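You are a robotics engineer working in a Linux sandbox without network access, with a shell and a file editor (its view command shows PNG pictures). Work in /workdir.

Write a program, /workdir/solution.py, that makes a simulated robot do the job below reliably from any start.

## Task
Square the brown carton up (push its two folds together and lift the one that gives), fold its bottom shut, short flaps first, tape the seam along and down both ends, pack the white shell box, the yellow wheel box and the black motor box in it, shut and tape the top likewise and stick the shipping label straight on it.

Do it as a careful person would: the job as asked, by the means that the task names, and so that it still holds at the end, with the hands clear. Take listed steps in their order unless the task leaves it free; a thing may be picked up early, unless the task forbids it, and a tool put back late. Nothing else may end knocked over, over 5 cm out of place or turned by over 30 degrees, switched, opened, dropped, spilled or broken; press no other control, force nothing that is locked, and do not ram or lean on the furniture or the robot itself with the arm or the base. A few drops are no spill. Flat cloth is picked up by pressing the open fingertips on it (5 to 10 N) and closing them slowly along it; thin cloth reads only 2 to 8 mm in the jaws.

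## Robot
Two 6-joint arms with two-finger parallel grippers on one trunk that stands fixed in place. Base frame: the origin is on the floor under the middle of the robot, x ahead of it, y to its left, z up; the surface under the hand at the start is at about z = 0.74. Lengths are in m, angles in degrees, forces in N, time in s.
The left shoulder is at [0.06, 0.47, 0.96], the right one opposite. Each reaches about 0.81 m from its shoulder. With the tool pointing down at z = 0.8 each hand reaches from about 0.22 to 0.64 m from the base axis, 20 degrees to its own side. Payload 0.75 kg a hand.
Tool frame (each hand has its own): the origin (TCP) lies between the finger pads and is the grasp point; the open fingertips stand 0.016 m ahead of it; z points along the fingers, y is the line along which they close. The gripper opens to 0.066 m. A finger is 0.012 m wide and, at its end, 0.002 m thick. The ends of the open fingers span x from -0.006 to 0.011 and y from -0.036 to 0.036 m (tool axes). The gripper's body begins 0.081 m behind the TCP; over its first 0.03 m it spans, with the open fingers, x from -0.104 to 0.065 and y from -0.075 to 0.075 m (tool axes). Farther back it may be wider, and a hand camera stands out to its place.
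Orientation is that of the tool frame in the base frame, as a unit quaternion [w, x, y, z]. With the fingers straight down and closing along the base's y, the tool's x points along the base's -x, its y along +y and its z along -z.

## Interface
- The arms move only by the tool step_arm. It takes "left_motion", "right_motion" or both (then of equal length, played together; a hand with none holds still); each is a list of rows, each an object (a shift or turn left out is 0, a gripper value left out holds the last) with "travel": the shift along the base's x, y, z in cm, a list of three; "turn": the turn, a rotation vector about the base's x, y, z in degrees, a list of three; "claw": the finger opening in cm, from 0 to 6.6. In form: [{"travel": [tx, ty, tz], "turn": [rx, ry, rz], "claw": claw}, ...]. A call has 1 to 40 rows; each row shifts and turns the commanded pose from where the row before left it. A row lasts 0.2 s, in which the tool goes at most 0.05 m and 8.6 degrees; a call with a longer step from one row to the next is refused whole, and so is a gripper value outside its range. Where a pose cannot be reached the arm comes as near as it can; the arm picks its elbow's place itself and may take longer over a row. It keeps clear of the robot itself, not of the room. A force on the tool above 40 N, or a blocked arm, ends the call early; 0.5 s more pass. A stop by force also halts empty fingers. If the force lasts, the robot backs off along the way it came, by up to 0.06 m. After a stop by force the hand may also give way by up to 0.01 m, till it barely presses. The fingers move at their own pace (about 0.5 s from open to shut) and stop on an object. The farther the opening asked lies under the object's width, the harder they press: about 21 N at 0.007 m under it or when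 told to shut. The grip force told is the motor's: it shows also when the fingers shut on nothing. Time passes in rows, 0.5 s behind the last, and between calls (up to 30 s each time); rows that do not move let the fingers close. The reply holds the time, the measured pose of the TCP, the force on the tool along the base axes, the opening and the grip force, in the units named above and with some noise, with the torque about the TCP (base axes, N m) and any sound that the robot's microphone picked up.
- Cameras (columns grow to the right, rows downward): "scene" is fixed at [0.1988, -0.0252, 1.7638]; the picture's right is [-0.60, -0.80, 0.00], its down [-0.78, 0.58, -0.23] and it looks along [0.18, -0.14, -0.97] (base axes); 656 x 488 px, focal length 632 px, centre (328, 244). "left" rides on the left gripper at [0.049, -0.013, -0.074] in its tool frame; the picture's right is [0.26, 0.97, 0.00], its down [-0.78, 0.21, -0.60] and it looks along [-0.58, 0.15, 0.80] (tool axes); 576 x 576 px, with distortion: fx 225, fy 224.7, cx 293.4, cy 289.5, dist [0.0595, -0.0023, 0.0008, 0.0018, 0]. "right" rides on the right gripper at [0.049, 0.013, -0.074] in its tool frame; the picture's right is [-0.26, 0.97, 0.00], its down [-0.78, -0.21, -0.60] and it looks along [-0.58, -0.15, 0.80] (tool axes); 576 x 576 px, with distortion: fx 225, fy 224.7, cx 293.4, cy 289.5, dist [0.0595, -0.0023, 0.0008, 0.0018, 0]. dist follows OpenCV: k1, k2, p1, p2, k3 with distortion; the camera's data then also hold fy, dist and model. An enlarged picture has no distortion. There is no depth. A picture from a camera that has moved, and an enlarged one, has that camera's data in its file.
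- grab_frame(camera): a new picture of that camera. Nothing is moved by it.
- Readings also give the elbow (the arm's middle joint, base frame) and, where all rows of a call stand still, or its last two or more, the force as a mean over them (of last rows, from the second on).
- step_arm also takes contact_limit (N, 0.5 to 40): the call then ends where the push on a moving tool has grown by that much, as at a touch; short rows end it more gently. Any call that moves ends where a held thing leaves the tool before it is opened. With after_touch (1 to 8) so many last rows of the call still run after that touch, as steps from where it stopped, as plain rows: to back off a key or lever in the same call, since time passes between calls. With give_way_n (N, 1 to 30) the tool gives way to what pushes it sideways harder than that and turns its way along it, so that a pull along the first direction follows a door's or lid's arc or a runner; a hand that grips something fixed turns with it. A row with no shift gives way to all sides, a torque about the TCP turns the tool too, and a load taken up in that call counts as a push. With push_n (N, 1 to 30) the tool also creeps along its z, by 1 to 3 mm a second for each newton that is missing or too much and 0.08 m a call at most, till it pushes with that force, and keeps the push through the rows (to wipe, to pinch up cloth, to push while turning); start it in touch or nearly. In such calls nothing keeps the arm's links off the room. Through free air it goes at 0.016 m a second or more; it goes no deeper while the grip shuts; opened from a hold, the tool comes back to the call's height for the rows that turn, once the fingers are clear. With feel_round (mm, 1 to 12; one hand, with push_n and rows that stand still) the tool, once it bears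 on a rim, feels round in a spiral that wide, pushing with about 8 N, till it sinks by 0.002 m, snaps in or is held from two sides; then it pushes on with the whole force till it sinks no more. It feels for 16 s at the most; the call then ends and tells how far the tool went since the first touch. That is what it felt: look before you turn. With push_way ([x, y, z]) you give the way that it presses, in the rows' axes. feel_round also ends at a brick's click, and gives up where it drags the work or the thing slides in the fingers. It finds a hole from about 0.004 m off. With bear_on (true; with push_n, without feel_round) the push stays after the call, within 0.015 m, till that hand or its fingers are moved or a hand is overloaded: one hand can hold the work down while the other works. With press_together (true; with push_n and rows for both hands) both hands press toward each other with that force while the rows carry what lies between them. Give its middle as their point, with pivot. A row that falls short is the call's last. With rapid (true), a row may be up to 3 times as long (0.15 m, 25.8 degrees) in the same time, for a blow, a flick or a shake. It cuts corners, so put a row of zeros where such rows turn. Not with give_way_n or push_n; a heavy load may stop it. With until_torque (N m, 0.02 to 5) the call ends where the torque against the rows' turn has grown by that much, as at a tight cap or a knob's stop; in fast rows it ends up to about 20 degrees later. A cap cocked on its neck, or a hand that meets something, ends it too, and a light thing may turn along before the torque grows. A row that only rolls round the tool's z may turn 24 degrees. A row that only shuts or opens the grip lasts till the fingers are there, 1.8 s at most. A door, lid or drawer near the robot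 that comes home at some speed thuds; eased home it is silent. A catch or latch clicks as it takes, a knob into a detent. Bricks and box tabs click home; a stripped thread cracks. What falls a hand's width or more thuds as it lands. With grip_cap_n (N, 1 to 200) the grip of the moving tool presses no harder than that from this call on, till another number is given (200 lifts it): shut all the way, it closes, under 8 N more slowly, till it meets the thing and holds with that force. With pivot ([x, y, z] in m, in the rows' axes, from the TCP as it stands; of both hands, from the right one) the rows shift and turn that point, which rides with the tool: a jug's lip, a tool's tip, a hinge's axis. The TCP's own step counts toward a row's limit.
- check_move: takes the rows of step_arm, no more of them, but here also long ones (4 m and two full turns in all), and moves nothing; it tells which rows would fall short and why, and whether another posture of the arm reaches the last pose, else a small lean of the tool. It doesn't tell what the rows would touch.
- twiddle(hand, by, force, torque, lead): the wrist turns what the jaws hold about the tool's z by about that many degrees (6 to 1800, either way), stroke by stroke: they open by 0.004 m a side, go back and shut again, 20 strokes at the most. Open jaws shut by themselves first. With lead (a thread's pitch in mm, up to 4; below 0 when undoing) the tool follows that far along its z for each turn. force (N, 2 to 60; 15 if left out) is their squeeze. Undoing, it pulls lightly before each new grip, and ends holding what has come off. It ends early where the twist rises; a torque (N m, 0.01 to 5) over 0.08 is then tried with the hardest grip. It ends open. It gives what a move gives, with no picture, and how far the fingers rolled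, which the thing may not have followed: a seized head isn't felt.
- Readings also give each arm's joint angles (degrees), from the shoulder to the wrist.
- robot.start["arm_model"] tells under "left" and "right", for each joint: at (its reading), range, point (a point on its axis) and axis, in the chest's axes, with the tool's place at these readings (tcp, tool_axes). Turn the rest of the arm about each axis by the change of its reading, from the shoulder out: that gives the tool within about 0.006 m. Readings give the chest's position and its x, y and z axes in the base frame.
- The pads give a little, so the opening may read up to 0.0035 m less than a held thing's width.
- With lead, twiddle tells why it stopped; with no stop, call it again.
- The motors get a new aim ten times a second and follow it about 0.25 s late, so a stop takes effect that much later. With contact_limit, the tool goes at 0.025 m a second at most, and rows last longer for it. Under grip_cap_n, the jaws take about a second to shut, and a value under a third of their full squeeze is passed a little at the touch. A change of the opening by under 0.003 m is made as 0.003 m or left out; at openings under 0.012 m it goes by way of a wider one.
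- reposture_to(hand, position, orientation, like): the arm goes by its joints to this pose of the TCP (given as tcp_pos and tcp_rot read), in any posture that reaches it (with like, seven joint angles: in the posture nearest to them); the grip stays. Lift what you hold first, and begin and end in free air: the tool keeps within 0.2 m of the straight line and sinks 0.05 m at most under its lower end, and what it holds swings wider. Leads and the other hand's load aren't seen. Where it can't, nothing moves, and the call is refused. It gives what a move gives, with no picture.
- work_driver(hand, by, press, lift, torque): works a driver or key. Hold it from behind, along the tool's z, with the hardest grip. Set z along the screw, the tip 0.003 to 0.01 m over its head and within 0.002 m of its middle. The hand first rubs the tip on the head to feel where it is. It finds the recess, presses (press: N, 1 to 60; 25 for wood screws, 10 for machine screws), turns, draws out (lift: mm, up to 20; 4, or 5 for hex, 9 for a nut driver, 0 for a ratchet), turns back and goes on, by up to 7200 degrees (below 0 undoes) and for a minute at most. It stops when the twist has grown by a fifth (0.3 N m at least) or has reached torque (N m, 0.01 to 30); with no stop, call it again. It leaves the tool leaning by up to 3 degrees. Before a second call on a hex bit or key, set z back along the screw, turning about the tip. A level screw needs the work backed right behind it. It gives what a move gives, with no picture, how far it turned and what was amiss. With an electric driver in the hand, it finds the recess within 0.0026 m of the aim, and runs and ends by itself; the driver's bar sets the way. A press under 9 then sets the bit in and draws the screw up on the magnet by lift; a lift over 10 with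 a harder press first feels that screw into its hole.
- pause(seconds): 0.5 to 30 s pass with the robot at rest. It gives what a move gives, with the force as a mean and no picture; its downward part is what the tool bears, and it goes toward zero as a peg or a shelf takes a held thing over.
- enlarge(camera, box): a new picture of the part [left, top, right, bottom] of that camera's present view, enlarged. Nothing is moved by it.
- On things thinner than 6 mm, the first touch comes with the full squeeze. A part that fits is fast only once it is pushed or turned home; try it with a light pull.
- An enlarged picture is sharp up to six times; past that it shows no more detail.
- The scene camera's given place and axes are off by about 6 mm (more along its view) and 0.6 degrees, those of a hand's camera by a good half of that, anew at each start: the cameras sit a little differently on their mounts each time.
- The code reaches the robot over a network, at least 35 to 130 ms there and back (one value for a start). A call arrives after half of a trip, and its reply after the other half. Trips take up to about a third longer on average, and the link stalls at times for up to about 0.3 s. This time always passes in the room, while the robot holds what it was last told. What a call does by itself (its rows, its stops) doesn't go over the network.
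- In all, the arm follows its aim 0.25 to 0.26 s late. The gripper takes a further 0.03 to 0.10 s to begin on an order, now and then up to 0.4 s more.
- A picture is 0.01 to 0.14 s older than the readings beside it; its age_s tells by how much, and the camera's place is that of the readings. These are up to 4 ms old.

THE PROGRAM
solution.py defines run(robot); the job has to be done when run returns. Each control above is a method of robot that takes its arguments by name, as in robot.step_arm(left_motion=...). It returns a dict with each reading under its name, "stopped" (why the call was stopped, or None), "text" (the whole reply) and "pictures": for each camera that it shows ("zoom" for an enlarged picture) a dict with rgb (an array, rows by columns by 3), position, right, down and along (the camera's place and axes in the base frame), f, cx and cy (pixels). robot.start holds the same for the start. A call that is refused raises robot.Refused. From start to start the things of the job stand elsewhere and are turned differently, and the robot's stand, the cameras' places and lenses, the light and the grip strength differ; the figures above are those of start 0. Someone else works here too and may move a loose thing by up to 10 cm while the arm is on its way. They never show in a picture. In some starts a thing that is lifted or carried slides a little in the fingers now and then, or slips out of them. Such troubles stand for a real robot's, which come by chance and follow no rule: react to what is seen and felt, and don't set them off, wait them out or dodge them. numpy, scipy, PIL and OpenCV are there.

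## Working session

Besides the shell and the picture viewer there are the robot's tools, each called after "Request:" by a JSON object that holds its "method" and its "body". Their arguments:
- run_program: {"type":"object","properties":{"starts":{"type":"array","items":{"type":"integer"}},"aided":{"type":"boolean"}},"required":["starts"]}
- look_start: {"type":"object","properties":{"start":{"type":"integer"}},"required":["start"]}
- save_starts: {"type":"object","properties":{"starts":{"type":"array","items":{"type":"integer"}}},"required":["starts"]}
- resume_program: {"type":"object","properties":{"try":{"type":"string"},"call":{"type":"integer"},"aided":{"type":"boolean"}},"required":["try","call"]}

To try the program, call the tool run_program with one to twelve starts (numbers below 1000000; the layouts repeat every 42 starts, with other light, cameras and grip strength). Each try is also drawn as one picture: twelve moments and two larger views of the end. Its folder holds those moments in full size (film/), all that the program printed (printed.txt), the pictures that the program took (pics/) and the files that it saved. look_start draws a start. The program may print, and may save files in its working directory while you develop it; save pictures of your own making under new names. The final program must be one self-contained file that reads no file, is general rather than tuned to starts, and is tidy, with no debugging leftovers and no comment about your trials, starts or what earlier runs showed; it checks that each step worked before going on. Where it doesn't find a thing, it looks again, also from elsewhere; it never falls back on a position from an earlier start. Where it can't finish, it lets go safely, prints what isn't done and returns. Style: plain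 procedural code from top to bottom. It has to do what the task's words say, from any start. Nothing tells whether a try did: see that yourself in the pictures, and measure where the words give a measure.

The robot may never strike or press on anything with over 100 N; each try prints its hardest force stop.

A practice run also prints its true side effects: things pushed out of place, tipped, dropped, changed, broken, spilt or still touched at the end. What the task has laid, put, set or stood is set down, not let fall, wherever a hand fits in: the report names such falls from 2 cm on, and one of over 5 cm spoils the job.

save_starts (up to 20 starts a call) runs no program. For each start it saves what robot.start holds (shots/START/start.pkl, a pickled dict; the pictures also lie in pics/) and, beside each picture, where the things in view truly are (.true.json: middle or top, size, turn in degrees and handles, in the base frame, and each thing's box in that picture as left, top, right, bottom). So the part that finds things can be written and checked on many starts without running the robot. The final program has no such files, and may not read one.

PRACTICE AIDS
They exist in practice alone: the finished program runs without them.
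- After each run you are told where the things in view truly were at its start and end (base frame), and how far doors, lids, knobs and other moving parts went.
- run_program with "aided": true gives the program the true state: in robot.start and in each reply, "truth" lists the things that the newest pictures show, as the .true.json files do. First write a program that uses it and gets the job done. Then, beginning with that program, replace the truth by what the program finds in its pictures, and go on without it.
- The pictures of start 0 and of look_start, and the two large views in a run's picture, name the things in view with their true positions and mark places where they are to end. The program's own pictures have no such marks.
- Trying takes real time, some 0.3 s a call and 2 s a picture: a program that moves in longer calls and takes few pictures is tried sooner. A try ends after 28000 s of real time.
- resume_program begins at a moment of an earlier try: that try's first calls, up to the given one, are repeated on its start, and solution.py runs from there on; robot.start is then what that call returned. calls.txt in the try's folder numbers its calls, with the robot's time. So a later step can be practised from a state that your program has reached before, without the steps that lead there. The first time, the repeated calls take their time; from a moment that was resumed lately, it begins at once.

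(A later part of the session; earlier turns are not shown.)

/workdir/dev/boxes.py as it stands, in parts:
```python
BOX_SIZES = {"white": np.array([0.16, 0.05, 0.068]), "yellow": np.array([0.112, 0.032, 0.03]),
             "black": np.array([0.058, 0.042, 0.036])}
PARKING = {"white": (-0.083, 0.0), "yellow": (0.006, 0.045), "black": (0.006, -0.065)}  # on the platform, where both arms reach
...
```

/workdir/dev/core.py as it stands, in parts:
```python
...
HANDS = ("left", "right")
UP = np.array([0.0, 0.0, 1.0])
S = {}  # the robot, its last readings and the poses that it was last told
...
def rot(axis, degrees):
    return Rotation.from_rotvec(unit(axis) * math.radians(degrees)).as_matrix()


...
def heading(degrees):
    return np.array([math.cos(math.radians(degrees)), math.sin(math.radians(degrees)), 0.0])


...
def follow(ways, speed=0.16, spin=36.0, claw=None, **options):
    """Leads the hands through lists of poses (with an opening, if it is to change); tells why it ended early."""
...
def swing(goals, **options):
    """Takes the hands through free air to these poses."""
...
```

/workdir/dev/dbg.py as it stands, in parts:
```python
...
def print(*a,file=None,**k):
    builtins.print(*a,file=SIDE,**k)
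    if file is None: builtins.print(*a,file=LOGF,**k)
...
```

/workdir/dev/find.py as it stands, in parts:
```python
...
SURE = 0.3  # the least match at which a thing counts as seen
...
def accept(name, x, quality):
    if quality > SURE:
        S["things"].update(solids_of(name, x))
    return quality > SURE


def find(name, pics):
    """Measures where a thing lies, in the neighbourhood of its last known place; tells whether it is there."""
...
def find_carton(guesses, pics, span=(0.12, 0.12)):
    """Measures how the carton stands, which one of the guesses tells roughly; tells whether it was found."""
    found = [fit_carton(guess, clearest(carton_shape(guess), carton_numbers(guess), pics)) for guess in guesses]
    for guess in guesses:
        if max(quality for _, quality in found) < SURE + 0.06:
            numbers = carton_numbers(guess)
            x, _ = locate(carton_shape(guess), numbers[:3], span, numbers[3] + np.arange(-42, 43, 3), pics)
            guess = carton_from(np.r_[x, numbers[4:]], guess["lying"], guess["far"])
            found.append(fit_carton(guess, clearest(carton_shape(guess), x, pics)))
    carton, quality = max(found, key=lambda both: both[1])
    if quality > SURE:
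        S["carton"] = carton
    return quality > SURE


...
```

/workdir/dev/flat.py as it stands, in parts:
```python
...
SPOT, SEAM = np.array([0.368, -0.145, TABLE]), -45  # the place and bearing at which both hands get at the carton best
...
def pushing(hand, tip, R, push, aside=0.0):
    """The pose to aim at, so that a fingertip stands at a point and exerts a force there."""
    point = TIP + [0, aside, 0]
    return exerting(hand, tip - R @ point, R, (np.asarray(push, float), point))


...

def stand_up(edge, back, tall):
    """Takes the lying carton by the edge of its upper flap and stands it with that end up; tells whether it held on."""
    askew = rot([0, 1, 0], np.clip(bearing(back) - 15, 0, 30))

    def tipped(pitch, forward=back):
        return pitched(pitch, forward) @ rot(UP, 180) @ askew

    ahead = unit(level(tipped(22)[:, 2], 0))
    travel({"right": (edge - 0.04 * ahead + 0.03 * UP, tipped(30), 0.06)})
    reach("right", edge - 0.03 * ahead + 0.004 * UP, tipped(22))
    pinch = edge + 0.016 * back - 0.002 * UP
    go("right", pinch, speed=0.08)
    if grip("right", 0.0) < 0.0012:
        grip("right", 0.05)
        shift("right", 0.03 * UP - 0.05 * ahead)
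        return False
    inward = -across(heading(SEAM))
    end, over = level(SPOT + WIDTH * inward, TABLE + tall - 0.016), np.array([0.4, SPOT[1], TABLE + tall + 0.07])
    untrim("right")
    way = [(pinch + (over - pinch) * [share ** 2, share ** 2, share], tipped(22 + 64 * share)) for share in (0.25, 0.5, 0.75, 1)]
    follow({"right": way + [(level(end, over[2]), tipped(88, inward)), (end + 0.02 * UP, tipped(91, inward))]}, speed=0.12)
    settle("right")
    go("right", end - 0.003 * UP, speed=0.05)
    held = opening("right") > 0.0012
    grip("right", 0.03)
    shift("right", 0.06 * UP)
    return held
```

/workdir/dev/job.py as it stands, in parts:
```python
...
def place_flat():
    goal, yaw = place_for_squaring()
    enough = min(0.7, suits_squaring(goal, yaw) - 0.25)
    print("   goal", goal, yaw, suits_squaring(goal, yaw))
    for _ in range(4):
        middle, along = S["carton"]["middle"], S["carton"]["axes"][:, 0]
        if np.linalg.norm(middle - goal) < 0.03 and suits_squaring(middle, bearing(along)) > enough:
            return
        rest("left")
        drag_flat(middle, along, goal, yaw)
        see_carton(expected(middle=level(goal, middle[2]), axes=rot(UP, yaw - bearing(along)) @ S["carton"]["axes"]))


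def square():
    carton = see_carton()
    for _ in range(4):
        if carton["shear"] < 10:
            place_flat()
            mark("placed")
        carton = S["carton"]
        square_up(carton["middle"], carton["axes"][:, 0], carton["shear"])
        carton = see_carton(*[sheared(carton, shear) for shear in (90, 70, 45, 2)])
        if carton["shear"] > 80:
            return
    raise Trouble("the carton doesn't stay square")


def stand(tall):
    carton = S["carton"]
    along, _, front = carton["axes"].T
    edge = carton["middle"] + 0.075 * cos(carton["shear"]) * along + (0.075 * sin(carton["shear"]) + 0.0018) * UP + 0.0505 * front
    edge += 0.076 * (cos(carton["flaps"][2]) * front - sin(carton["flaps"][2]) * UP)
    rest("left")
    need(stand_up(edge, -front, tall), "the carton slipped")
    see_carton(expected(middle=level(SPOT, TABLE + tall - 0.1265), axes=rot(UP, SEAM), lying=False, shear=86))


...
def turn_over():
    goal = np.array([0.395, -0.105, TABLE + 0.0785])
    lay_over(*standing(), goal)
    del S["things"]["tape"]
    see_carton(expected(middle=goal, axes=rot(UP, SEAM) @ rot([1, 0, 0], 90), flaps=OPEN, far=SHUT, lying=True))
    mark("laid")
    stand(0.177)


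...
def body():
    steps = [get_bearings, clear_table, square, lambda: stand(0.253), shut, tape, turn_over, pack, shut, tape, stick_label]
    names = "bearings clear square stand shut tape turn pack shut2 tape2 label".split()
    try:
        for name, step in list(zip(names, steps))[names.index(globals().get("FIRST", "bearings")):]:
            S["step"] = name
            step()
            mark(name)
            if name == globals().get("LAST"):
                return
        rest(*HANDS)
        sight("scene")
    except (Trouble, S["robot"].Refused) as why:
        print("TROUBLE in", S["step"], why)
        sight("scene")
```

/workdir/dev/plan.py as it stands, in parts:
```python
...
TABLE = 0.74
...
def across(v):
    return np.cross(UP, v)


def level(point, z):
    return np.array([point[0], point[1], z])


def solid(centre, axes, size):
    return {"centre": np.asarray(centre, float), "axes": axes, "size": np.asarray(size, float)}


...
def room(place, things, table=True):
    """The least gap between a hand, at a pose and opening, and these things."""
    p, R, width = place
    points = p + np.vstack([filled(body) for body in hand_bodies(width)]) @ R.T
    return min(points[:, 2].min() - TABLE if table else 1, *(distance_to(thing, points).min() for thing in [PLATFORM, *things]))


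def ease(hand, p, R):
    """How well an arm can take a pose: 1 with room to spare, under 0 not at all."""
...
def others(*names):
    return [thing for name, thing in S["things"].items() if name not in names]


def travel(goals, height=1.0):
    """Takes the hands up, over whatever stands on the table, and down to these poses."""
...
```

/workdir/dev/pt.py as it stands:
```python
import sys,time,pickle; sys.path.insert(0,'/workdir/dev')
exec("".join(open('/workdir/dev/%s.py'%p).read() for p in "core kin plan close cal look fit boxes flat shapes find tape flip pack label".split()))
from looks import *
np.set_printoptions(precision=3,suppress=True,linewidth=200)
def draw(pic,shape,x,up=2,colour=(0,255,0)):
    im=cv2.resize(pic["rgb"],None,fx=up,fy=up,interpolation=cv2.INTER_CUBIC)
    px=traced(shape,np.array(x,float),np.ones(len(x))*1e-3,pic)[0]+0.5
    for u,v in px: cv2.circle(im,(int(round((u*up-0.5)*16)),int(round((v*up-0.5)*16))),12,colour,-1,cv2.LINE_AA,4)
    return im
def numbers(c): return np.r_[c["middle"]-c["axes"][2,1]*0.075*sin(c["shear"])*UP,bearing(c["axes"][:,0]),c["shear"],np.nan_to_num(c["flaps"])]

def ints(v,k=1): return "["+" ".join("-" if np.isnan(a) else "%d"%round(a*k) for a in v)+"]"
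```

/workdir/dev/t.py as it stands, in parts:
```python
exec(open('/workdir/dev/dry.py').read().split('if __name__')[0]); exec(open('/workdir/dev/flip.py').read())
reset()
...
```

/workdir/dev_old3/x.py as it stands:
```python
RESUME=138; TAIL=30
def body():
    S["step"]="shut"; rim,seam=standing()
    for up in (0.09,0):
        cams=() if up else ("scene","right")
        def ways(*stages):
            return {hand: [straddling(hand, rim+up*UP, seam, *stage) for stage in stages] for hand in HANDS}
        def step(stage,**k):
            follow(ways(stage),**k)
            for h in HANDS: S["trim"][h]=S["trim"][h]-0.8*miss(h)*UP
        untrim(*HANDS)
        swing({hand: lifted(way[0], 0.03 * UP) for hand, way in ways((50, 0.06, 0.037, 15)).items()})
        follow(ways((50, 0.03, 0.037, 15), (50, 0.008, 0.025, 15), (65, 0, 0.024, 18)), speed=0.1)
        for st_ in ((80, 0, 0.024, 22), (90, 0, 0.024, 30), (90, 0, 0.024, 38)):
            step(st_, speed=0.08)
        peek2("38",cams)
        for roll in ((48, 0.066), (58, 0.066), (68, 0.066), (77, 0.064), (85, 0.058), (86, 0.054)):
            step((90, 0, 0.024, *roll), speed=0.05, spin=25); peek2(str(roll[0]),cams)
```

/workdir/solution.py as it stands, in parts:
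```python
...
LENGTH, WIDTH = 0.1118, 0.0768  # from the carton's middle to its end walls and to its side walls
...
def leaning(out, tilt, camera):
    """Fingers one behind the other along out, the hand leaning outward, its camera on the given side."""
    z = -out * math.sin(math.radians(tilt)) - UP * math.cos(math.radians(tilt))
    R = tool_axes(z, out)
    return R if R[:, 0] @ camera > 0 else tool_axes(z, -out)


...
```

```bash
cd /workdir && python3 - <<'E'
s=open('dev/flip.py').read()
s='''

def clasping(axle, seam, gap=0.0, squeeze=0.0, roll=0.0, lift=0.5):
    """Both hands with the tips of their shut fingers on the carton's end walls, leaning toward the robot by roll."""
    return {hand: pushing(hand, axle + (0.115 + gap) * out, rot(seam, roll) @ leaning(out, 43, across(seam)), lift * UP - squeeze * out)
            for hand, out in zip(HANDS, (-seam, seam))}


def both(*stages):
    return {hand: [stage[hand] for stage in stages] for hand in HANDS}


def clasp(axle, seam, roll=0.0):
    travel({hand: (*place, 0.0) for hand, place in clasping(axle + 0.02 * UP, seam, 0.03, 0, roll).items()}, 1.02)
    swing(clasping(axle, seam, 0.012, 0, roll))
    follow(both(clasping(axle, seam, 0, 3, roll), clasping(axle, seam, 0, 10, roll)), speed=0.04)


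def unclasp(axle, seam):
    follow(both(clasping(axle, seam), clasping(axle, seam, 0.02), clasping(axle + 0.1 * UP, seam, 0.03)))


def lay_over(middle, seam, goal):
    """Lifts the carton and tilts it away from the robot, then rolls it over its lowest edge onto its side."""
    turned = heading(SEAM)
    axle = level(middle - 0.025 * across(seam), TABLE + 0.148)

    def stage(onward, height, lift):
        return clasping(level(goal + onward * across(turned), TABLE + height), turned, 0, 10, 0, lift)

    clasp(axle, seam, 40)
    follow(both(clasping(axle + 0.02 * UP, seam, 0, 10, 32), stage(-0.06, 0.195, 0.5)), speed=0.03, spin=15)
    follow(both(stage(-0.06, 0.178, -1), stage(-0.02, 0.174, -1.5), stage(0.018, 0.16, -1.5), stage(0.025, 0.13, -1), stage(0.022, 0.102, 0)),
           speed=0.03)
    unclasp(level(goal + 0.022 * across(turned), TABLE + 0.104), turned)
'''
open('dev/flip.py','w').write(s)
s=open('dev/flat.py').read()
s=s.replace('def stand_up(edge, back, tall):','def stand_up(edge, back, tall, side):')
s=s.replace('''stands it with that end up; tells whether it held on."""''','''stands it with that end up and that flap on this side.

    Tells whether it held on.
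    """''')
s=s.replace('''    inward = -across(heading(SEAM))
    end, over = level(SPOT + WIDTH * inward,''','''    out = side * across(heading(SEAM))
    end, over = level(SPOT + WIDTH * out,''').replace("tipped(88, inward)), (end + 0.02 * UP, tipped(91, inward))","tipped(88, out)), (end + 0.02 * UP, tipped(91, out))")
open('dev/flat.py','w').write(s)
s=open('dev/job.py').read()
s=s.replace('''    for _ in range(4):
        if carton["shear"] < 10:''','''    for lowest in (2.7, 3.3, 2.1, 2.7, 3.3):
        if carton["shear"] < 10:''').replace('carton["axes"][:, 0], carton["shear"])\n        carton = see','carton["axes"][:, 0], max(lowest, carton["shear"] - 1.5))\n        carton = see')
s=s.replace("def stand(tall):","def stand(tall, side):").replace("stand_up(edge, -front, tall)","stand_up(edge, -front, tall, side)").replace("stand(0.177)","stand(0.177, 1)").replace("stand(0.253)","stand(0.253, -1)")
open('dev/job.py','w').write(s)
s=open('dev/find.py').read()
s=s.replace('''    for guess in guesses:
        if max(quality for _, quality in found) < SURE + 0.06:''','''    sure = 0.32 if min(guess["shear"] for guess in guesses) < 10 else 0.255
    for guess in guesses:
        if max(quality for _, quality in found) < sure + 0.04:''').replace('''    if quality > SURE:
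        S["carton"] = carton
    return quality > SURE''','''    if quality > sure:
        S["carton"] = carton
    return quality > sure''')
open('dev/find.py','w').write(s)
E
cat > /tmp/t1.py <<'E'
exec(open('/workdir/dev/pt.py').read())
flipped=lambda h:False
S["things"]={n:solid([*PARKING[n],0.833+BOX_SIZES[n][2]/2],rot(UP,90),BOX_SIZES[n]) for n in PARKING}
for c,b in (((0.375,-0.15),-45),((0.355,-0.165),-51.5),((0.39,-0.13),-40),((0.34,-0.172),-52)):
    seam=heading(b); axle=level(np.array([*c,0])-0.025*across(seam),TABLE+0.148)
    for roll in (40,30,0,-10):
        P=clasping(axle,seam,0.012,0,roll)
        print(c,b,roll,[(round(ease(h,*P[h]),1),round(room((*P[h],0),others()),3),round((P[h][1][:,2]@across(seam)),2)) for h in HANDS])
seam=heading(SEAM)
for on,hh in ((-0.06,0.195),(0.018,0.16),(0.025,0.13),(0.022,0.102),(0.022,0.204)):
    P=clasping(level(np.array([0.395,-0.105,0])+on*across(seam),TABLE+hh),seam,0.02,0,0); print(on,hh,[round(ease(h,*P[h]),1) for h in HANDS])
E
python3 /tmp/t1.py | sed 's/np.float64//g'; grep -h "moved" runs/10[01]_start*/log.txt | awk '{ if ($0 ~ /moved \[-?[0-9][0-9]|moved \[-?[0-9]+ -?[0-9][0-9]/) print}'
```

```text
(0.375, -0.15) -45 40 [(1.0, (0.042), (0.47)), (1.0, (0.135), (0.47))]
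(0.375, -0.15) -45 30 [(1.0, (0.057), (0.37)), (1.0, (0.144), (0.37))]
(0.375, -0.15) -45 0 [(1.0, (0.068), (-0.0)), (1.0, (0.147), (0.0))]
(0.375, -0.15) -45 -10 [((0.5), (0.067), (-0.13)), (1.0, (0.146), (-0.13))]
(0.355, -0.165) -51.5 40 [(1.0, (0.042), (0.47)), (1.0, (0.135), (0.47))]
(0.355, -0.165) -51.5 30 [(1.0, (0.057), (0.37)), (1.0, (0.144), (0.37))]
(0.355, -0.165) -51.5 0 [((0.9), (0.068), (-0.0)), (1.0, (0.147), (0.0))]
(0.355, -0.165) -51.5 -10 [((0.3), (0.067), (-0.13)), (1.0, (0.146), (-0.13))]
(0.39, -0.13) -40 40 [(1.0, (0.042), (0.47)), (1.0, (0.135), (0.47))]
(0.39, -0.13) -40 30 [(1.0, (0.057), (0.37)), (1.0, (0.144), (0.37))]
(0.39, -0.13) -40 0 [(1.0, (0.068), (-0.0)), (1.0, (0.147), (0.0))]
(0.39, -0.13) -40 -10 [((0.7), (0.068), (-0.13)), ((0.6), (0.146), (-0.13))]
(0.34, -0.172) -52 40 [(1.0, (0.038), (0.47)), (1.0, (0.135), (0.47))]
(0.34, -0.172) -52 30 [(1.0, (0.057), (0.37)), (1.0, (0.144), (0.37))]
(0.34, -0.172) -52 0 [((0.9), (0.068), (-0.0)), (1.0, (0.147), (0.0))]
(0.34, -0.172) -52 -10 [((0.3), (0.065), (-0.13)), (1.0, (0.146), (-0.13))]
-0.06 0.195 [1.0, 1.0]
0.018 0.16 [(0.6), (0.3)]
0.025 0.13 [(0.3), (0.2)]
0.022 0.102 [(0.2), (0.4)]
0.022 0.204 [(0.9), (-0.0)]
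   white [344 10 773] 21 q0.58 err [4 4 -1] 0.6 moved [59 -11 1]
   yellow [496 192 755] -37 q0.45 err [4 -4 0] 0.1 moved [17 -55 -1]
```

```bash
cd /workdir; wc -l dev/*.py; cat dev/b.sh; cat dev/x.py; cat dev/job.py
```

```text
    89 dev/boxes.py
   142 dev/cal.py
    22 dev/calt.py
    96 dev/close.py
   318 dev/core.py
   187 dev/dbg.py
    16 dev/drv.py
    71 dev/dry.py
   140 dev/find.py
   143 dev/fit.py
   156 dev/flat.py
    35 dev/flip.py
    56 dev/geo.py
    21 dev/gundbg.py
    23 dev/ident.py
     9 dev/ik.py
   174 dev/job.py
    58 dev/kin.py
    43 dev/label.py
    21 dev/logs.py
    38 dev/look.py
    16 dev/looks.py
    54 dev/pack.py
    95 dev/plan.py
    12 dev/pt.py
    11 dev/rd.py
    68 dev/shapes.py
    15 dev/sheet.py
   101 dev/spy.py
    81 dev/stubs.py
     4 dev/t.py
   156 dev/tape.py
    30 dev/tools.py
    13 dev/x.py
    19 dev/x_close.py
    41 dev/x_tape.py
  2574 total
#!/bin/bash
cd /workdir; bash dev/mk.sh core kin plan close cal look fit boxes flat shapes find tape flip pack label job dbg spy x
RESUME=251; TAIL=20; GL=1
def body():
    S["step"]="tape"
    rim,seam=S["frame"]
    def roll(*stages,show=True):
        S["heard"].clear()
        follow({"right": [rolling(rim, seam, *stage) for stage in stages]}, speed=0.06)
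        gl("%.0f"%(1000*stages[-1][0]))
    roll((0,0.05,-8),(0.108,0.06,-8))
    x=0.108
    for hop in (0,0.041,0.047,0.055,0.064):
        old=x; x-=hop
        roll((old,0.03,-8),(x,0.03,-8),(x,0.014,-8),(x,0.014,-8,0,-12))


def get_bearings():
    pics = calibrate()
    rest(*HANDS)
    for hand in HANDS:
        reposture(hand, *REST[hand])
    pics += [sight(camera) for camera in ("scene", *HANDS)]
    S["things"] = {}
    for name in HEIGHTS:
        search(name, pics)
    flat = carton_from([0.39, -0.2, TABLE + BOARD, -85, 2, *OPEN], True, OPEN)
    for turn in (0, 40, -40):
        if find_carton([flat], pics, (0.2, 0.24)):
            return
        pics += look_over(flat["middle"], turn)
    raise Trouble("the carton can't be found")


def move_box(name, goals, height, **options):
    for _ in range(3):
        plan = take_box(name, goals, **options)
        if plan and put_box(name, *plan, height):
            box = S["things"][name]
            S["things"][name] = solid(box["centre"], rot(UP, bearing(box["axes"][:, 0])), box["size"])
            return find(name, [sight(plan[0])])
        search(name)
    raise Trouble(f"the {name} box can't be moved")


def parking(name):
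    size = BOX_SIZES[name]
    centre = [*PARKING[name], PLATFORM["centre"][2] + (PLATFORM["size"][2] + size[2]) / 2]
    return [solid(centre, rot(UP, yaw), size) for yaw in (90, -90)]


def clear_table():
    waiting = list(BOX_SIZES)
    while waiting:
        name = need(next((name for name in waiting if plan_move(name, parking(name))), None), "no box can be reached")
        move_box(name, parking(name), 0.96)
        waiting.remove(name)


def sheared(carton, shear):
    """The lying carton with its lowest wall where it is, and the next one at this angle."""
    middle = carton["middle"] + 0.075 * (cos(shear) - cos(carton["shear"])) * carton["axes"][:, 0]
    return {**carton, "middle": level(middle, TABLE + BOARD + 0.075 * sin(shear)), "shear": shear}


def place_flat():
    goal, yaw = place_for_squaring()
    enough = min(0.7, suits_squaring(goal, yaw) - 0.25)
    print("   goal", goal, yaw, suits_squaring(goal, yaw))
    for _ in range(4):
        middle, along = S["carton"]["middle"], S["carton"]["axes"][:, 0]
        if np.linalg.norm(middle - goal) < 0.03 and suits_squaring(middle, bearing(along)) > enough:
            return
        rest("left")
        drag_flat(middle, along, goal, yaw)
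        see_carton(expected(middle=level(goal, middle[2]), axes=rot(UP, yaw - bearing(along)) @ S["carton"]["axes"]))


def square():
    carton = see_carton()
    for lowest in (2.7, 3.3, 2.1, 2.7, 3.3):
        if carton["shear"] < 10:
            place_flat()
            mark("placed")
        carton = S["carton"]
        square_up(carton["middle"], carton["axes"][:, 0], max(lowest, carton["shear"] - 1.5))
        carton = see_carton(*[sheared(carton, shear) for shear in (90, 70, 45, 2)])
        if carton["shear"] > 80:
            return
    raise Trouble("the carton doesn't stay square")


def stand(tall, side):
    carton = S["carton"]
    along, _, front = carton["axes"].T
    edge = carton["middle"] + 0.075 * cos(carton["shear"]) * along + (0.075 * sin(carton["shear"]) + 0.0018) * UP + 0.0505 * front
    edge += 0.076 * (cos(carton["flaps"][2]) * front - sin(carton["flaps"][2]) * UP)
    rest("left")
    need(stand_up(edge, -front, tall, side), "the carton slipped")
    see_carton(expected(middle=level(SPOT, TABLE + tall - 0.1265), axes=rot(UP, SEAM), lying=False, shear=86))


def shut():
    crease_short_flaps(*standing())
    see_carton(expected(flaps=np.array([57, 57, 0, 0]), shear=90))
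    mark("creased")
    need(catch_short_flaps(*standing()) is None, "the flaps jammed")
    for hand, flaps in (("right", [88, 90, 55, 20]), ("left", [90, 90, 30, 90])):
        draw_out(hand, *standing())
        see_carton(expected(flaps=np.array(flaps)), hands=[hand])
        need(fold_long_flap(hand, *standing()) is None, "a long flap jammed")
    untrim("right")
    shift("right", 0.07 * UP - 0.04 * across(standing()[1]))
    need(min(see_carton(expected(flaps=SHUT), hands=["right"])["flaps"][2:]) > 75, "the flaps aren't down")


def gun_place():
    return S["things"]["gun"]["centre"], S["things"]["gun"]["axes"][:, 0]


def tape():
    p, R = gun_hold(*gun_place())
    travel({"right": (p + 0.12 * UP, R, 0.05)}, 1.05)
    need(find("gun", [sight("right")]), "the gun can't be found")
    need(take_gun(*gun_place()), "the gun slipped")
    rim, seam = S["frame"] = standing()
    mark("gun")
    lay_tape(rim, seam)
    S["things"]["tape"] = solid(rim + 0.004 * UP, S["carton"]["axes"], (0.23, 0.04, 0.003))
    return_gun(*gun_place())
    find("gun", [sight("right")])
    see_carton()
    rim, seam = standing()
    travel({hand: viewpoint(hand, rim + 0.11 * out, bearing(out), 0.24, 48) for hand, out in zip(HANDS, (-seam, seam))}, rim[2] + 0.12)
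    need(tape_seen([sight(hand) for hand in HANDS]) or 1, "the tape isn't there")


def turn_over():
    goal = np.array([0.395, -0.105, TABLE + 0.0785])
    lay_over(*standing(), goal)
    del S["things"]["tape"]
    see_carton(expected(middle=goal, axes=rot(UP, SEAM) @ rot([1, 0, 0], 90), flaps=OPEN, far=SHUT, lying=True))
    mark("laid")
    stand(0.177, 1)


def pack():
    spread_flaps(*standing())
    see_carton(expected(flaps=np.array([0, 0, -45, -45])))
    for name in ("black", "yellow", "white"):
        rim, seam = standing()
        move_box(name, berths(name, rim, seam), 1.0, hands=["right"], obstacles=boards(rim, seam, -max(S["carton"]["flaps"][2:])))
        see_carton()
    raise_flaps(*standing())
    see_carton(expected(flaps=OPEN))


def stick_label():
    need(find("feeder", look(S["things"]["feeder"]["centre"], 0.22, 30, 1.0, left=180)), "the label can't be found")
    label = S["things"]["feeder"]
    ahead = label["axes"][:, 0]
    rim, seam = standing()
    middle = rim + 0.044 * across(seam) + 0.0035 * UP
    travel({"left": (label["centre"] - 0.07 * ahead + 0.012 * UP - pitched(25, ahead) @ TIP, pitched(25, ahead), 0.03),
            "right": viewpoint("right", middle, -90, 0.24, 35)})
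    take_label(label)
    lay_label(middle, seam, 0)
    S["things"]["label"] = solid(middle, S["carton"]["axes"], LABEL)
    need(find("label", look(middle, 0.22, 30, 0.95, left=110, right=-110)), "the label isn't on the carton")
    rest("left")
    press_label(level(S["things"]["label"]["centre"], middle[2]), seam)
    find("label", look(middle, 0.22, 30, 0.95, left=110, right=-110))


def body():
    steps = [get_bearings, clear_table, square, lambda: stand(0.253, -1), shut, tape, turn_over, pack, shut, tape, stick_label]
    names = "bearings clear square stand shut tape turn pack shut2 tape2 label".split()
    try:
        for name, step in list(zip(names, steps))[names.index(globals().get("FIRST", "bearings")):]:
            S["step"] = name
            step()
            mark(name)
            if name == globals().get("LAST"):
                return
        rest(*HANDS)
        sight("scene")
    except (Trouble, S["robot"].Refused) as why:
        print("TROUBLE in", S["step"], why)
        sight("scene")
```

```bash
cd /workdir; cat dev/core.py dev/tape.py
```

```text
import itertools
import math
import re
import numpy as np
import cv2
from scipy import fft
from scipy.spatial.transform import Rotation

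HANDS = ("left", "right")
UP = np.array([0.0, 0.0, 1.0])
S = {}  # the robot, its last readings and the poses that it was last told


class Trouble(Exception):
    """A step of the job can't be done."""


def need(result, why):
    if not result:
        raise Trouble(why)
    return result


def unit(v):
    v = np.asarray(v, float)
    return v / np.linalg.norm(v)


def rot(axis, degrees):
    return Rotation.from_rotvec(unit(axis) * math.radians(degrees)).as_matrix()


def rotvec(R):
    return np.degrees(Rotation.from_matrix(R).as_rotvec())


def from_rotvec(v):
    return Rotation.from_rotvec(np.radians(v)).as_matrix()


def tool_axes(z, y):
    """Tool orientation with the fingers along z, closing along y as nearly as may be."""
    z = unit(z)
    y = unit(np.asarray(y, float) - z * np.dot(y, z))
    return np.column_stack([np.cross(y, z), y, z])


def heading(degrees):
    return np.array([math.cos(math.radians(degrees)), math.sin(math.radians(degrees)), 0.0])


def bearing(v):
    return math.degrees(math.atan2(v[1], v[0]))


def slant(toward, tilt, roll=0.0):
    """Tool orientation that points down, tilted toward a bearing; unrolled, the fingers close level."""
    return rot(UP, toward) @ rot([0, 1, 0], 180 - tilt) @ rot(UP, roll)


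DOWN = tool_axes([0, 0, -1], [0, 1, 0])


def note(reply):
    if "left_tcp_pos" in reply:
        S["last"] = reply
    S["heard"].update(re.findall(r"\w+", "".join(re.findall(r"heard:.*", reply.get("text", "")))))
    if "truth" in reply:
        S["truth"] = reply["truth"]
    return reply


def read_pose(hand):
    w, x, y, z = S["last"][hand + "_tcp_rot"]
    return np.array(S["last"][hand + "_tcp_pos"]), Rotation.from_quat([x, y, z, w]).as_matrix()


def pose(hand):
    """The true pose of a tool: the reading, corrected for the errors of the joints' zeros."""
    (p, R), (q, Q) = arm_pose(hand, joints(hand)), arm_pose(hand, joints(hand) + S["errors"][hand][6:])
    position, axes = read_pose(hand)
    return q + Q @ R.T @ (position - p), Q @ R.T @ axes


def force(hand):
    return np.array(S["last"][hand + "_ft_force"])


def opening(hand):
    return S["last"][hand + "_opening"]


def joints(hand):
    return np.delete(S["last"][hand + "_joint angles"], 2)


def begin(robot):
    S.clear()
    S["robot"], S["heard"] = robot, set()
    note(robot.start)
    S["errors"] = {"left": np.zeros(12), "right": np.zeros(12), "scene": np.zeros(6)}
    S["aim"] = {h: pose(h) for h in HANDS}
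    S["told"] = {h: read_pose(h) for h in HANDS}
    S["rub"] = {h: np.zeros(6) for h in HANDS}
    S["trim"] = {h: np.zeros(3) for h in HANDS}
    S["bent"] = {h: None for h in HANDS}
    S["gripping"] = {h: False for h in HANDS}


def between(start, end, share):
    return start[0] + (end[0] - start[0]) * share, from_rotvec(rotvec(end[1] @ start[1].T) * share) @ start[1]


def flipped(hand):
    """Whether the wrist is bent upward."""
    return joints(hand)[4] < 0


def command_for(hand, p, R, flip=None):
    """The pose to ask for, so that the arm gets to the wanted one in spite of its friction and sag."""
    p = within_reach(hand, p + S["trim"][hand], R, 0.598)
    q = solve_arm(hand, p, R, flipped(hand) if flip is None else flip)
    if q is None:
        return p, R
    if S["bent"][hand] is not None:
        step = (q - S["bent"][hand] + 180) % 360 - 180
        S["rub"][hand] = np.clip(S["rub"][hand] + step / 0.1, -1, 1)
    S["bent"][hand] = q
    upper, fore = math.cos(math.radians(90 - UPPER_BEND - q[1])), math.cos(math.radians(90 - q[1] - q[2]))
    ahead = R[:, 2] @ heading(q[0] if hand == "right" else -q[0])
    sag = np.array([0, 1.2 * upper + 0.85 * fore + 0.2 * ahead, 0.35 * fore, 0, 0.1 * ahead, 0])
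    return arm_pose(hand, q - S["errors"][hand][6:] + FRICTION * S["rub"][hand] - sag)


def follow(ways, speed=0.16, spin=36.0, claw=None, **options):
    """Leads the hands through lists of poses (with an opening, if it is to change); tells why it ended early."""
    hands = list(ways)
    told = {h: [S["told"][h]] for h in hands}
    widths = {h: {0: claw[h]} if h in (claw or {}) else {} for h in hands}
    at, arrivals = {h: S["aim"][h] for h in hands}, [0]
    for places in zip(*ways.values()):
        ends = {h: (np.asarray(place[0], float), place[1]) for h, place in zip(hands, places)}
        for h, place in zip(hands, places):
            widths[h].update({arrivals[-1]: place[2]} if len(place) > 2 else {})
        n = max(steps(at[h], ends[h], 0.2 * speed, 0.2 * spin) for h in hands)
        for i in range(1, n + 1):
            goal = {h: command_for(h, *between(at[h], ends[h], i / n)) for h in hands}
            parts = max(steps(told[h][-1], goal[h], 0.049, 8.5) for h in hands)
            for h in hands:
                told[h] += [between(told[h][-1], goal[h], j / parts) for j in range(1, parts + 1)]
        at = ends
        arrivals.append(len(told[hands[0]]) - 1)
    rows = {h: [{"travel": [float(v) for v in (q - p) * 100], "turn": [float(v) for v in rotvec(Q @ R.T)]}
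                for (p, R), (q, Q) in zip(told[h], told[h][1:])] for h in hands}
    for h in hands:
        for k, width in widths[h].items():
            rows[h][k]["claw"] = float(width) * 100
            S["gripping"][h] = False
    for first in range(0, arrivals[-1], 40):
        reply = note(S["robot"].step_arm(**{h + "_motion": rows[h][first:first + 40] for h in hands}, **options))
        if reply["stopped"] or "out of reach" in reply["text"]:
            wanted, brushed = dict(S["aim"]), re.search(r"row (\d+) .(\w+) hand.*left the tool", reply["text"])
            for h in HANDS if reply["stopped"] else hands:
                S["aim"][h], S["told"][h] = pose(h), read_pose(h)
            if brushed and not S["gripping"][brushed[2]]:  # a flap that passes between open fingers counts as held and lost
                left = max(1, sum(arrival >= first + int(brushed[1]) for arrival in arrivals[1:]))
                return follow({h: ways[h][-left:] if h in ways else left * [wanted[h]] for h in HANDS}, speed, spin, **options)
            untrim(*(HANDS if reply["stopped"] else hands))
            return reply["stopped"] or "out of reach"
    for h in hands:
        S["aim"][h], S["told"][h] = at[h], told[h][-1]
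    return None


def steps(start, end, length, angle):
    return max(1, math.ceil(np.linalg.norm(end[0] - start[0]) / length - 1e-6),
               math.ceil(np.linalg.norm(rotvec(end[1] @ start[1].T)) / angle - 1e-6))


def go(hand, p=None, R=None, claw=None, **options):
    p = S["aim"][hand][0] if p is None else p
    R = S["aim"][hand][1] if R is None else R
    return follow({hand: [(p, R)]}, claw=None if claw is None else {hand: claw}, **options)


def shift(hand, by, **options):
    return go(hand, S["aim"][hand][0] + np.asarray(by, float), **options)


def grip(hand, width, **options):
    S["gripping"][hand] = width == 0
    note(S["robot"].step_arm(**{hand + "_motion": [{"claw": width * 100}, {}, {}, {}]}, **options))
    return opening(hand)


def raw_view(camera, box=None):
    """A new picture, or an enlarged part of one, with the camera's place as it is told."""
    if box is None:
        pic = note(S["robot"].grab_frame(camera=camera))["pictures"][camera]
    else:
        pic = note(S["robot"].enlarge(camera=camera, box=[int(v) for v in box]))["pictures"]["zoom"]
    pic = {key: np.array(value) if isinstance(value, list) else value for key, value in pic.items()}
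    return {"camera": camera, "pic": pic, "joints": None if camera == "scene" else joints(camera)}


def corrected(view):
    position, turn = camera_error(view, S["errors"])
    return {**view["pic"], "position": position, **{k: turn @ view["pic"][k] for k in ("right", "down", "along")}}


def picture(camera, box=None):
    return corrected(raw_view(camera, box))


def project(pic, points):
    d = np.asarray(points, float) - pic["position"]
    depth = np.maximum(d @ pic["along"], 1e-3)
    x, y = d @ pic["right"] / depth, d @ pic["down"] / depth
    if "dist" in pic:
        k1, k2, p1, p2, k3 = pic["dist"]
        r2 = np.minimum(x * x + y * y, 8.0)
        s = 1 + r2 * (k1 + r2 * (k2 + r2 * k3))
        x, y = (x * s + 2 * p1 * x * y + p2 * (r2 + 2 * x * x), y * s + p1 * (r2 + 2 * y * y) + 2 * p2 * x * y)
    return np.stack([pic["cx"] + pic["f"] * x, pic["cy"] + pic.get("fy", pic["f"]) * y], -1)


def rays(pic, pixels):
    pixels = np.asarray(pixels, float)
    u = (pixels[..., 0] - pic["cx"]) / pic["f"]
    v = (pixels[..., 1] - pic["cy"]) / pic.get("fy", pic["f"])
    x, y = u, v
    if "dist" in pic:
        k1, k2, p1, p2, k3 = pic["dist"]
        for _ in range(12):
            r2 = x * x + y * y
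            s = 1 + r2 * (k1 + r2 * (k2 + r2 * k3))
            x, y = ((u - 2 * p1 * x * y - p2 * (r2 + 2 * x * x)) / s, (v - p1 * (r2 + 2 * y * y) - 2 * p2 * x * y) / s)
    return x[..., None] * pic["right"] + y[..., None] * pic["down"] + pic["along"]


def on_level(pic, pixels, z):
    d = rays(pic, pixels)
    return pic["position"] + d * ((z - pic["position"][2]) / d[..., 2])[..., None]


def miss(hand):
    """How far the hand stands from where it is wanted."""
    return pose(hand)[0] - S["aim"][hand][0]


def settle(*hands, tolerance=0.0015, tries=2):
    """In free air: trims the commands till the hands really stand where they are wanted."""
    for _ in range(tries):
        off = [h for h in hands if np.linalg.norm(miss(h)) > tolerance]
        for h in off:
            S["trim"][h] = np.clip(S["trim"][h] - 0.9 * miss(h), -0.025, 0.025)
        if not off or follow({h: [S["aim"][h]] for h in off}):
            return


def reach(hand, p, R=None, **options):
    stopped = go(hand, p, R, **options)
    if not stopped:
        settle(hand)
    return stopped


def claws(**widths):
    rows = {h + "_motion": [{"claw": w * 100}, {}, {}] for h, w in widths.items()}
    note(S["robot"].step_arm(**rows))


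def swing_way(hand, start, end, parts=8):
    """A straight way between two poses on which the wrist turns the way round that its joints allow."""
    q0, q1 = [solve_arm(hand, within_reach(hand, p, R, 0.6), R) for p, R in (start, end)]
    way = [(start[0] + (end[0] - start[0]) * s, arm_pose(hand, q0 + (q1 - q0) * s)[1]) for s in np.arange(1, parts) / parts]
    return [(within_reach(hand, p, R), R) for p, R in way] + [end]


def swing(goals, **options):
    """Takes the hands through free air to these poses."""
    claw = {h: goal[2] for h, goal in goals.items() if len(goal) > 2}
    stopped = follow({h: swing_way(h, S["aim"][h], goal[:2]) for h, goal in goals.items()}, claw=claw, **options)
    if not stopped:
        settle(*goals)
    return stopped


def lead(ways, gain=0.8, **options):
    """Like follow, against a load: after each pose the commands are trimmed by what the hands fell short."""
    for places in zip(*ways.values()):
        stopped = follow({h: [place] for h, place in zip(ways, places)}, **options)
        if stopped:
            return stopped
        for h in ways:
            S["trim"][h] = np.clip(S["trim"][h] - gain * miss(h), -0.035, 0.035)
    return None


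def untrim(*hands):
    for h in hands:
        S["trim"][h] = np.zeros(3)


def reposture(hand, p, R, flip=False):
    """Moves an arm by its joints, also to the other side of the wrist's dead centre."""
    untrim(hand)
    told = command_for(hand, np.asarray(p, float), R, flip)
    x, y, z, w = Rotation.from_matrix(told[1]).as_quat()
    like = np.insert(solve_arm(hand, *told, flip), 2, 0.0)
    reply = note(S["robot"].reposture_to(hand=hand, position=[float(v) for v in told[0]],
                                         orientation=[float(v) for v in (w, x, y, z)], like=[float(v) for v in like]))
    S["aim"][hand], S["told"][hand] = (np.asarray(p, float), R), told
    return reply["stopped"]


def pause(seconds):
    note(S["robot"].pause(seconds=seconds))


ROLLER = np.array([0.2354, -0.033, 0.0])  # from the handle's middle, in the gun's axes: along, left and up as it lies
GRIP_YIELD = 9.0  # degrees by which the gun is levered in the jaws per N m
GUN_WEIGHT = 4.5 * UP, np.array([0.115, 0.015, 0.0])


def gun_hold(handle, along):
    """Where the right hand grips the lying gun, turned a little where its wrist would be at its end."""
    p = level(handle + 0.048 * along, TABLE + 0.023)
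    toward = max(bearing(along), bearing(p - SHOULDER["right"]) + 11.5)
    return p, slant(toward + 180, 0)


def gun_arc(p, R, angles):
    """Poses in which the handle is raised while the head stays on the table."""
    return [(p + 0.195 * (sin(angle) * UP + (1 - cos(angle)) * R[:, 0]), R) for angle in angles]


def gun_turning(p, R):
    return level(p + 0.06 * R[:, 0], 1.08)


def take_gun(handle, along):
    """Lifts the gun with a light grip, so that it swings down in the jaws till its butt bears on the hand."""
    p, R = gun_hold(handle, along)
    reach("right", p + 0.05 * UP, R)
    go("right", p, speed=0.08)
    if abs(grip("right", 0.0, grip_cap_n=12) - 0.0235) > 0.005:
        grip("right", 0.05, grip_cap_n=200)
        shift("right", 0.1 * UP)
        return False
    way = gun_arc(p, R, (15, 30, 42, 50, 60))
    follow({"right": way + [lifted(way[-1], 0.04 * UP)]}, speed=0.08)
    if grip("right", 0.0, grip_cap_n=200) < 0.018:
        return False
    go("right", gun_turning(p, R))
    swing({"right": (gun_turning(p, R), rot(UP, 180) @ R)})
    S["gun"] = np.array([-0.012, 0, -0.03]), rot([0, 1, 0], -46) @ rot([1, 0, 0], 180)
    return see_gun()


def return_gun(handle, along):
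    p, R = gun_hold(handle, along)
    way = gun_arc(p + 0.002 * UP, R, (60, 50, 42, 30, 15, 0))
    untrim("right")
    swing({"right": (gun_turning(p, R), rot(UP, 180) @ R)})
    swing({"right": (gun_turning(p, R), R)})
    follow({"right": [lifted(way[0], 0.04 * UP), way[0], way[1]]}, speed=0.1)
    grip("right", 0.0, grip_cap_n=12)
    follow({"right": way[2:]}, speed=0.06)
    grip("right", 0.045, grip_cap_n=200)
    shift("right", 0.1 * UP)


def roller_place(rim, seam):
    """Where the gun's roller is: along the seam, beside it and above it."""
    p, R = pose("right")
    handle, axes = S["gun"]
    return (p + R @ (handle + axes @ ROLLER) - rim) @ np.column_stack([seam, across(seam), UP])


def rolling(rim, seam, x, height, pitch, onward=0, upward=0, aside=0):
    """The pose to aim at, so that the roller stands at a place and pushes along the seam and upward."""
    handle, axes = S["gun"]
    side, roller = across(seam), handle + axes @ ROLLER
    head = -sin(pitch) * seam - cos(pitch) * UP
    R, push = np.column_stack([head, np.cross(head, side), -side]) @ axes.T, onward * seam + upward * UP
    roller = R.T @ rot(side, -GRIP_YIELD * np.cross(R @ roller, push) @ side) @ R @ roller
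    return exerting("right", rim + x * seam + aside * side + height * UP - R @ roller, R,
                    (GUN_WEIGHT[0], handle + axes @ GUN_WEIGHT[1]), (push, roller))


def holding_down(rim, seam, push, lift=0.0):
    """The left hand with its shut fingers on the carton, beside the gun's track."""
    tip = rim - 0.025 * seam + 0.057 * across(seam) + (0.002 + lift) * UP
    return (*pushing("left", tip, slant(bearing(seam) - 60, 56), -push * UP), 0.004)


def lay_tape(rim, seam):
    """Rolls a strip up the far wall, along the seam and down the near wall, while the left hand holds the carton.

    The tape takes at about 5 N and bridges up to 5 cm. On the walls the roller slides down as it presses, which levers the
    gun least. Tells whether the strip was heard to run through in one piece.
    """
    side, snug = across(seam), opening("right")

    def roll(*stages, speed=0.06):
        """Tells whether tape was heard, as it is at a strip's start and after every 2 cm."""
        S["heard"].discard("rip")
        follow({"right": [rolling(rim, seam, *stage) for stage in stages]}, speed=speed)
        gl("%.0f,%.0f" % (1000 * stages[-1][0], 1000 * stages[-1][1]) + ",%.0f" % max(np.abs(stages[-1][3:5] or [0])))
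        return "rip" in S["heard"]

    def giving():
        return opening("right") > snug + 0.0007

    def flattest(x, pitches):
        places = [rolling(rim, seam, x, -0.05, pitch) for pitch in pitches]
        return next((pitch for pitch, (p, R) in zip(pitches, places) if ease("right", p, R) > 0.25
                     and room((p, R, snug), others("gun", "roll")) > 0.012), pitches[-1])

    def steer(height=None):
        see_gun()
        _, y, z = roller_place(rim, seam)
        S["trim"]["right"] = S["trim"]["right"] - 0.7 * y * side - (0 if height is None else 0.8 * (z - height)) * UP

    S["heard"].clear()
    swing({"right": rolling(rim, seam, 0.17, 0.0, 20, aside=-0.05)})
    see_gun()
    untrim("right")
    far, near = flattest(0.14, range(50, 33, -4)), flattest(-0.13, range(-78, -55, 2))
    print(far, near)
    roll((0.145, -0.045, far))
    steer(-0.045)
    roll((0.137, -0.045, far))
    for height in (-0.045, -0.011):
        steer(height if height < -0.04 else None)
        roll((0.131, height, far))
        for push in range(2, 10):
            if roll((0.125, height - 0.0015 * push, far, -push, -0.25 * push), speed=0.03) or giving():
                break
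        roll((0.13, height, far))
    untrim("right")
    roll((0.128, 0.018, far - 4), (0.112, 0.024, 34), (0.104, 0.022, 22), (0.102, 0.018, 10))
    steer()
    roll((0.102, 0.014, 0, 0, -11), (0.098, 0.014, -4, 0, -12))
    for x in (0.07, 0.045):
        steer()
        roll((x, 0.014, -8, 0, -12))
    untrim("left")
    follow({"left": [lifted(S["aim"]["left"], 0.025 * UP), lifted(S["aim"]["left"], 0.04 * UP + 0.06 * side)]})
    follow({"left": [holding_down(rim, seam, 0, 0.03), holding_down(rim, seam, 0, 0.01), holding_down(rim, seam, 11)]}, speed=0.08)
    for x in (0.005, -0.04, -0.08):
        steer()
        roll((x, 0.014, -8, 0, -11))
    follow({"left": [holding_down(rim, seam, 17)]})
    steer()
    roll((-0.11, 0.014, -10, 0, -10), (-0.12, 0.012, -14, 0, -8), speed=0.03)
    roll((-0.126, 0.008, -25, 0, -3), *[(-0.13, -0.004, pitch) for pitch in np.linspace(-35, near, 4)])
    for _ in range(2):
        steer(-0.004)
        roll((-0.128, -0.004, near))
    push, silent = 4, 6
    for height in np.arange(-0.008, -0.056, -0.0035):
        silent = 0 if roll((-0.125, height, near, push, -0.25 * push, 0.0007 * push), speed=0.03) else silent + 1
        push += silent > 6 and push < 12 and not giving()
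    whole = "snap" not in S["heard"] and silent < 9
    mark("down")
    untrim("right")
    roll((-0.14, -0.05, near + 7), (-0.15, -0.045, -50), (-0.165, -0.04, -35), (-0.18, -0.03, -20))
    see_gun()
    roll((-0.18, 0.07, -20), (-0.1, 0.1, 0, 0, 0, -0.12))
    untrim("left")
    follow({"left": [holding_down(rim, seam, 0, 0.06)]})
    return whole
```

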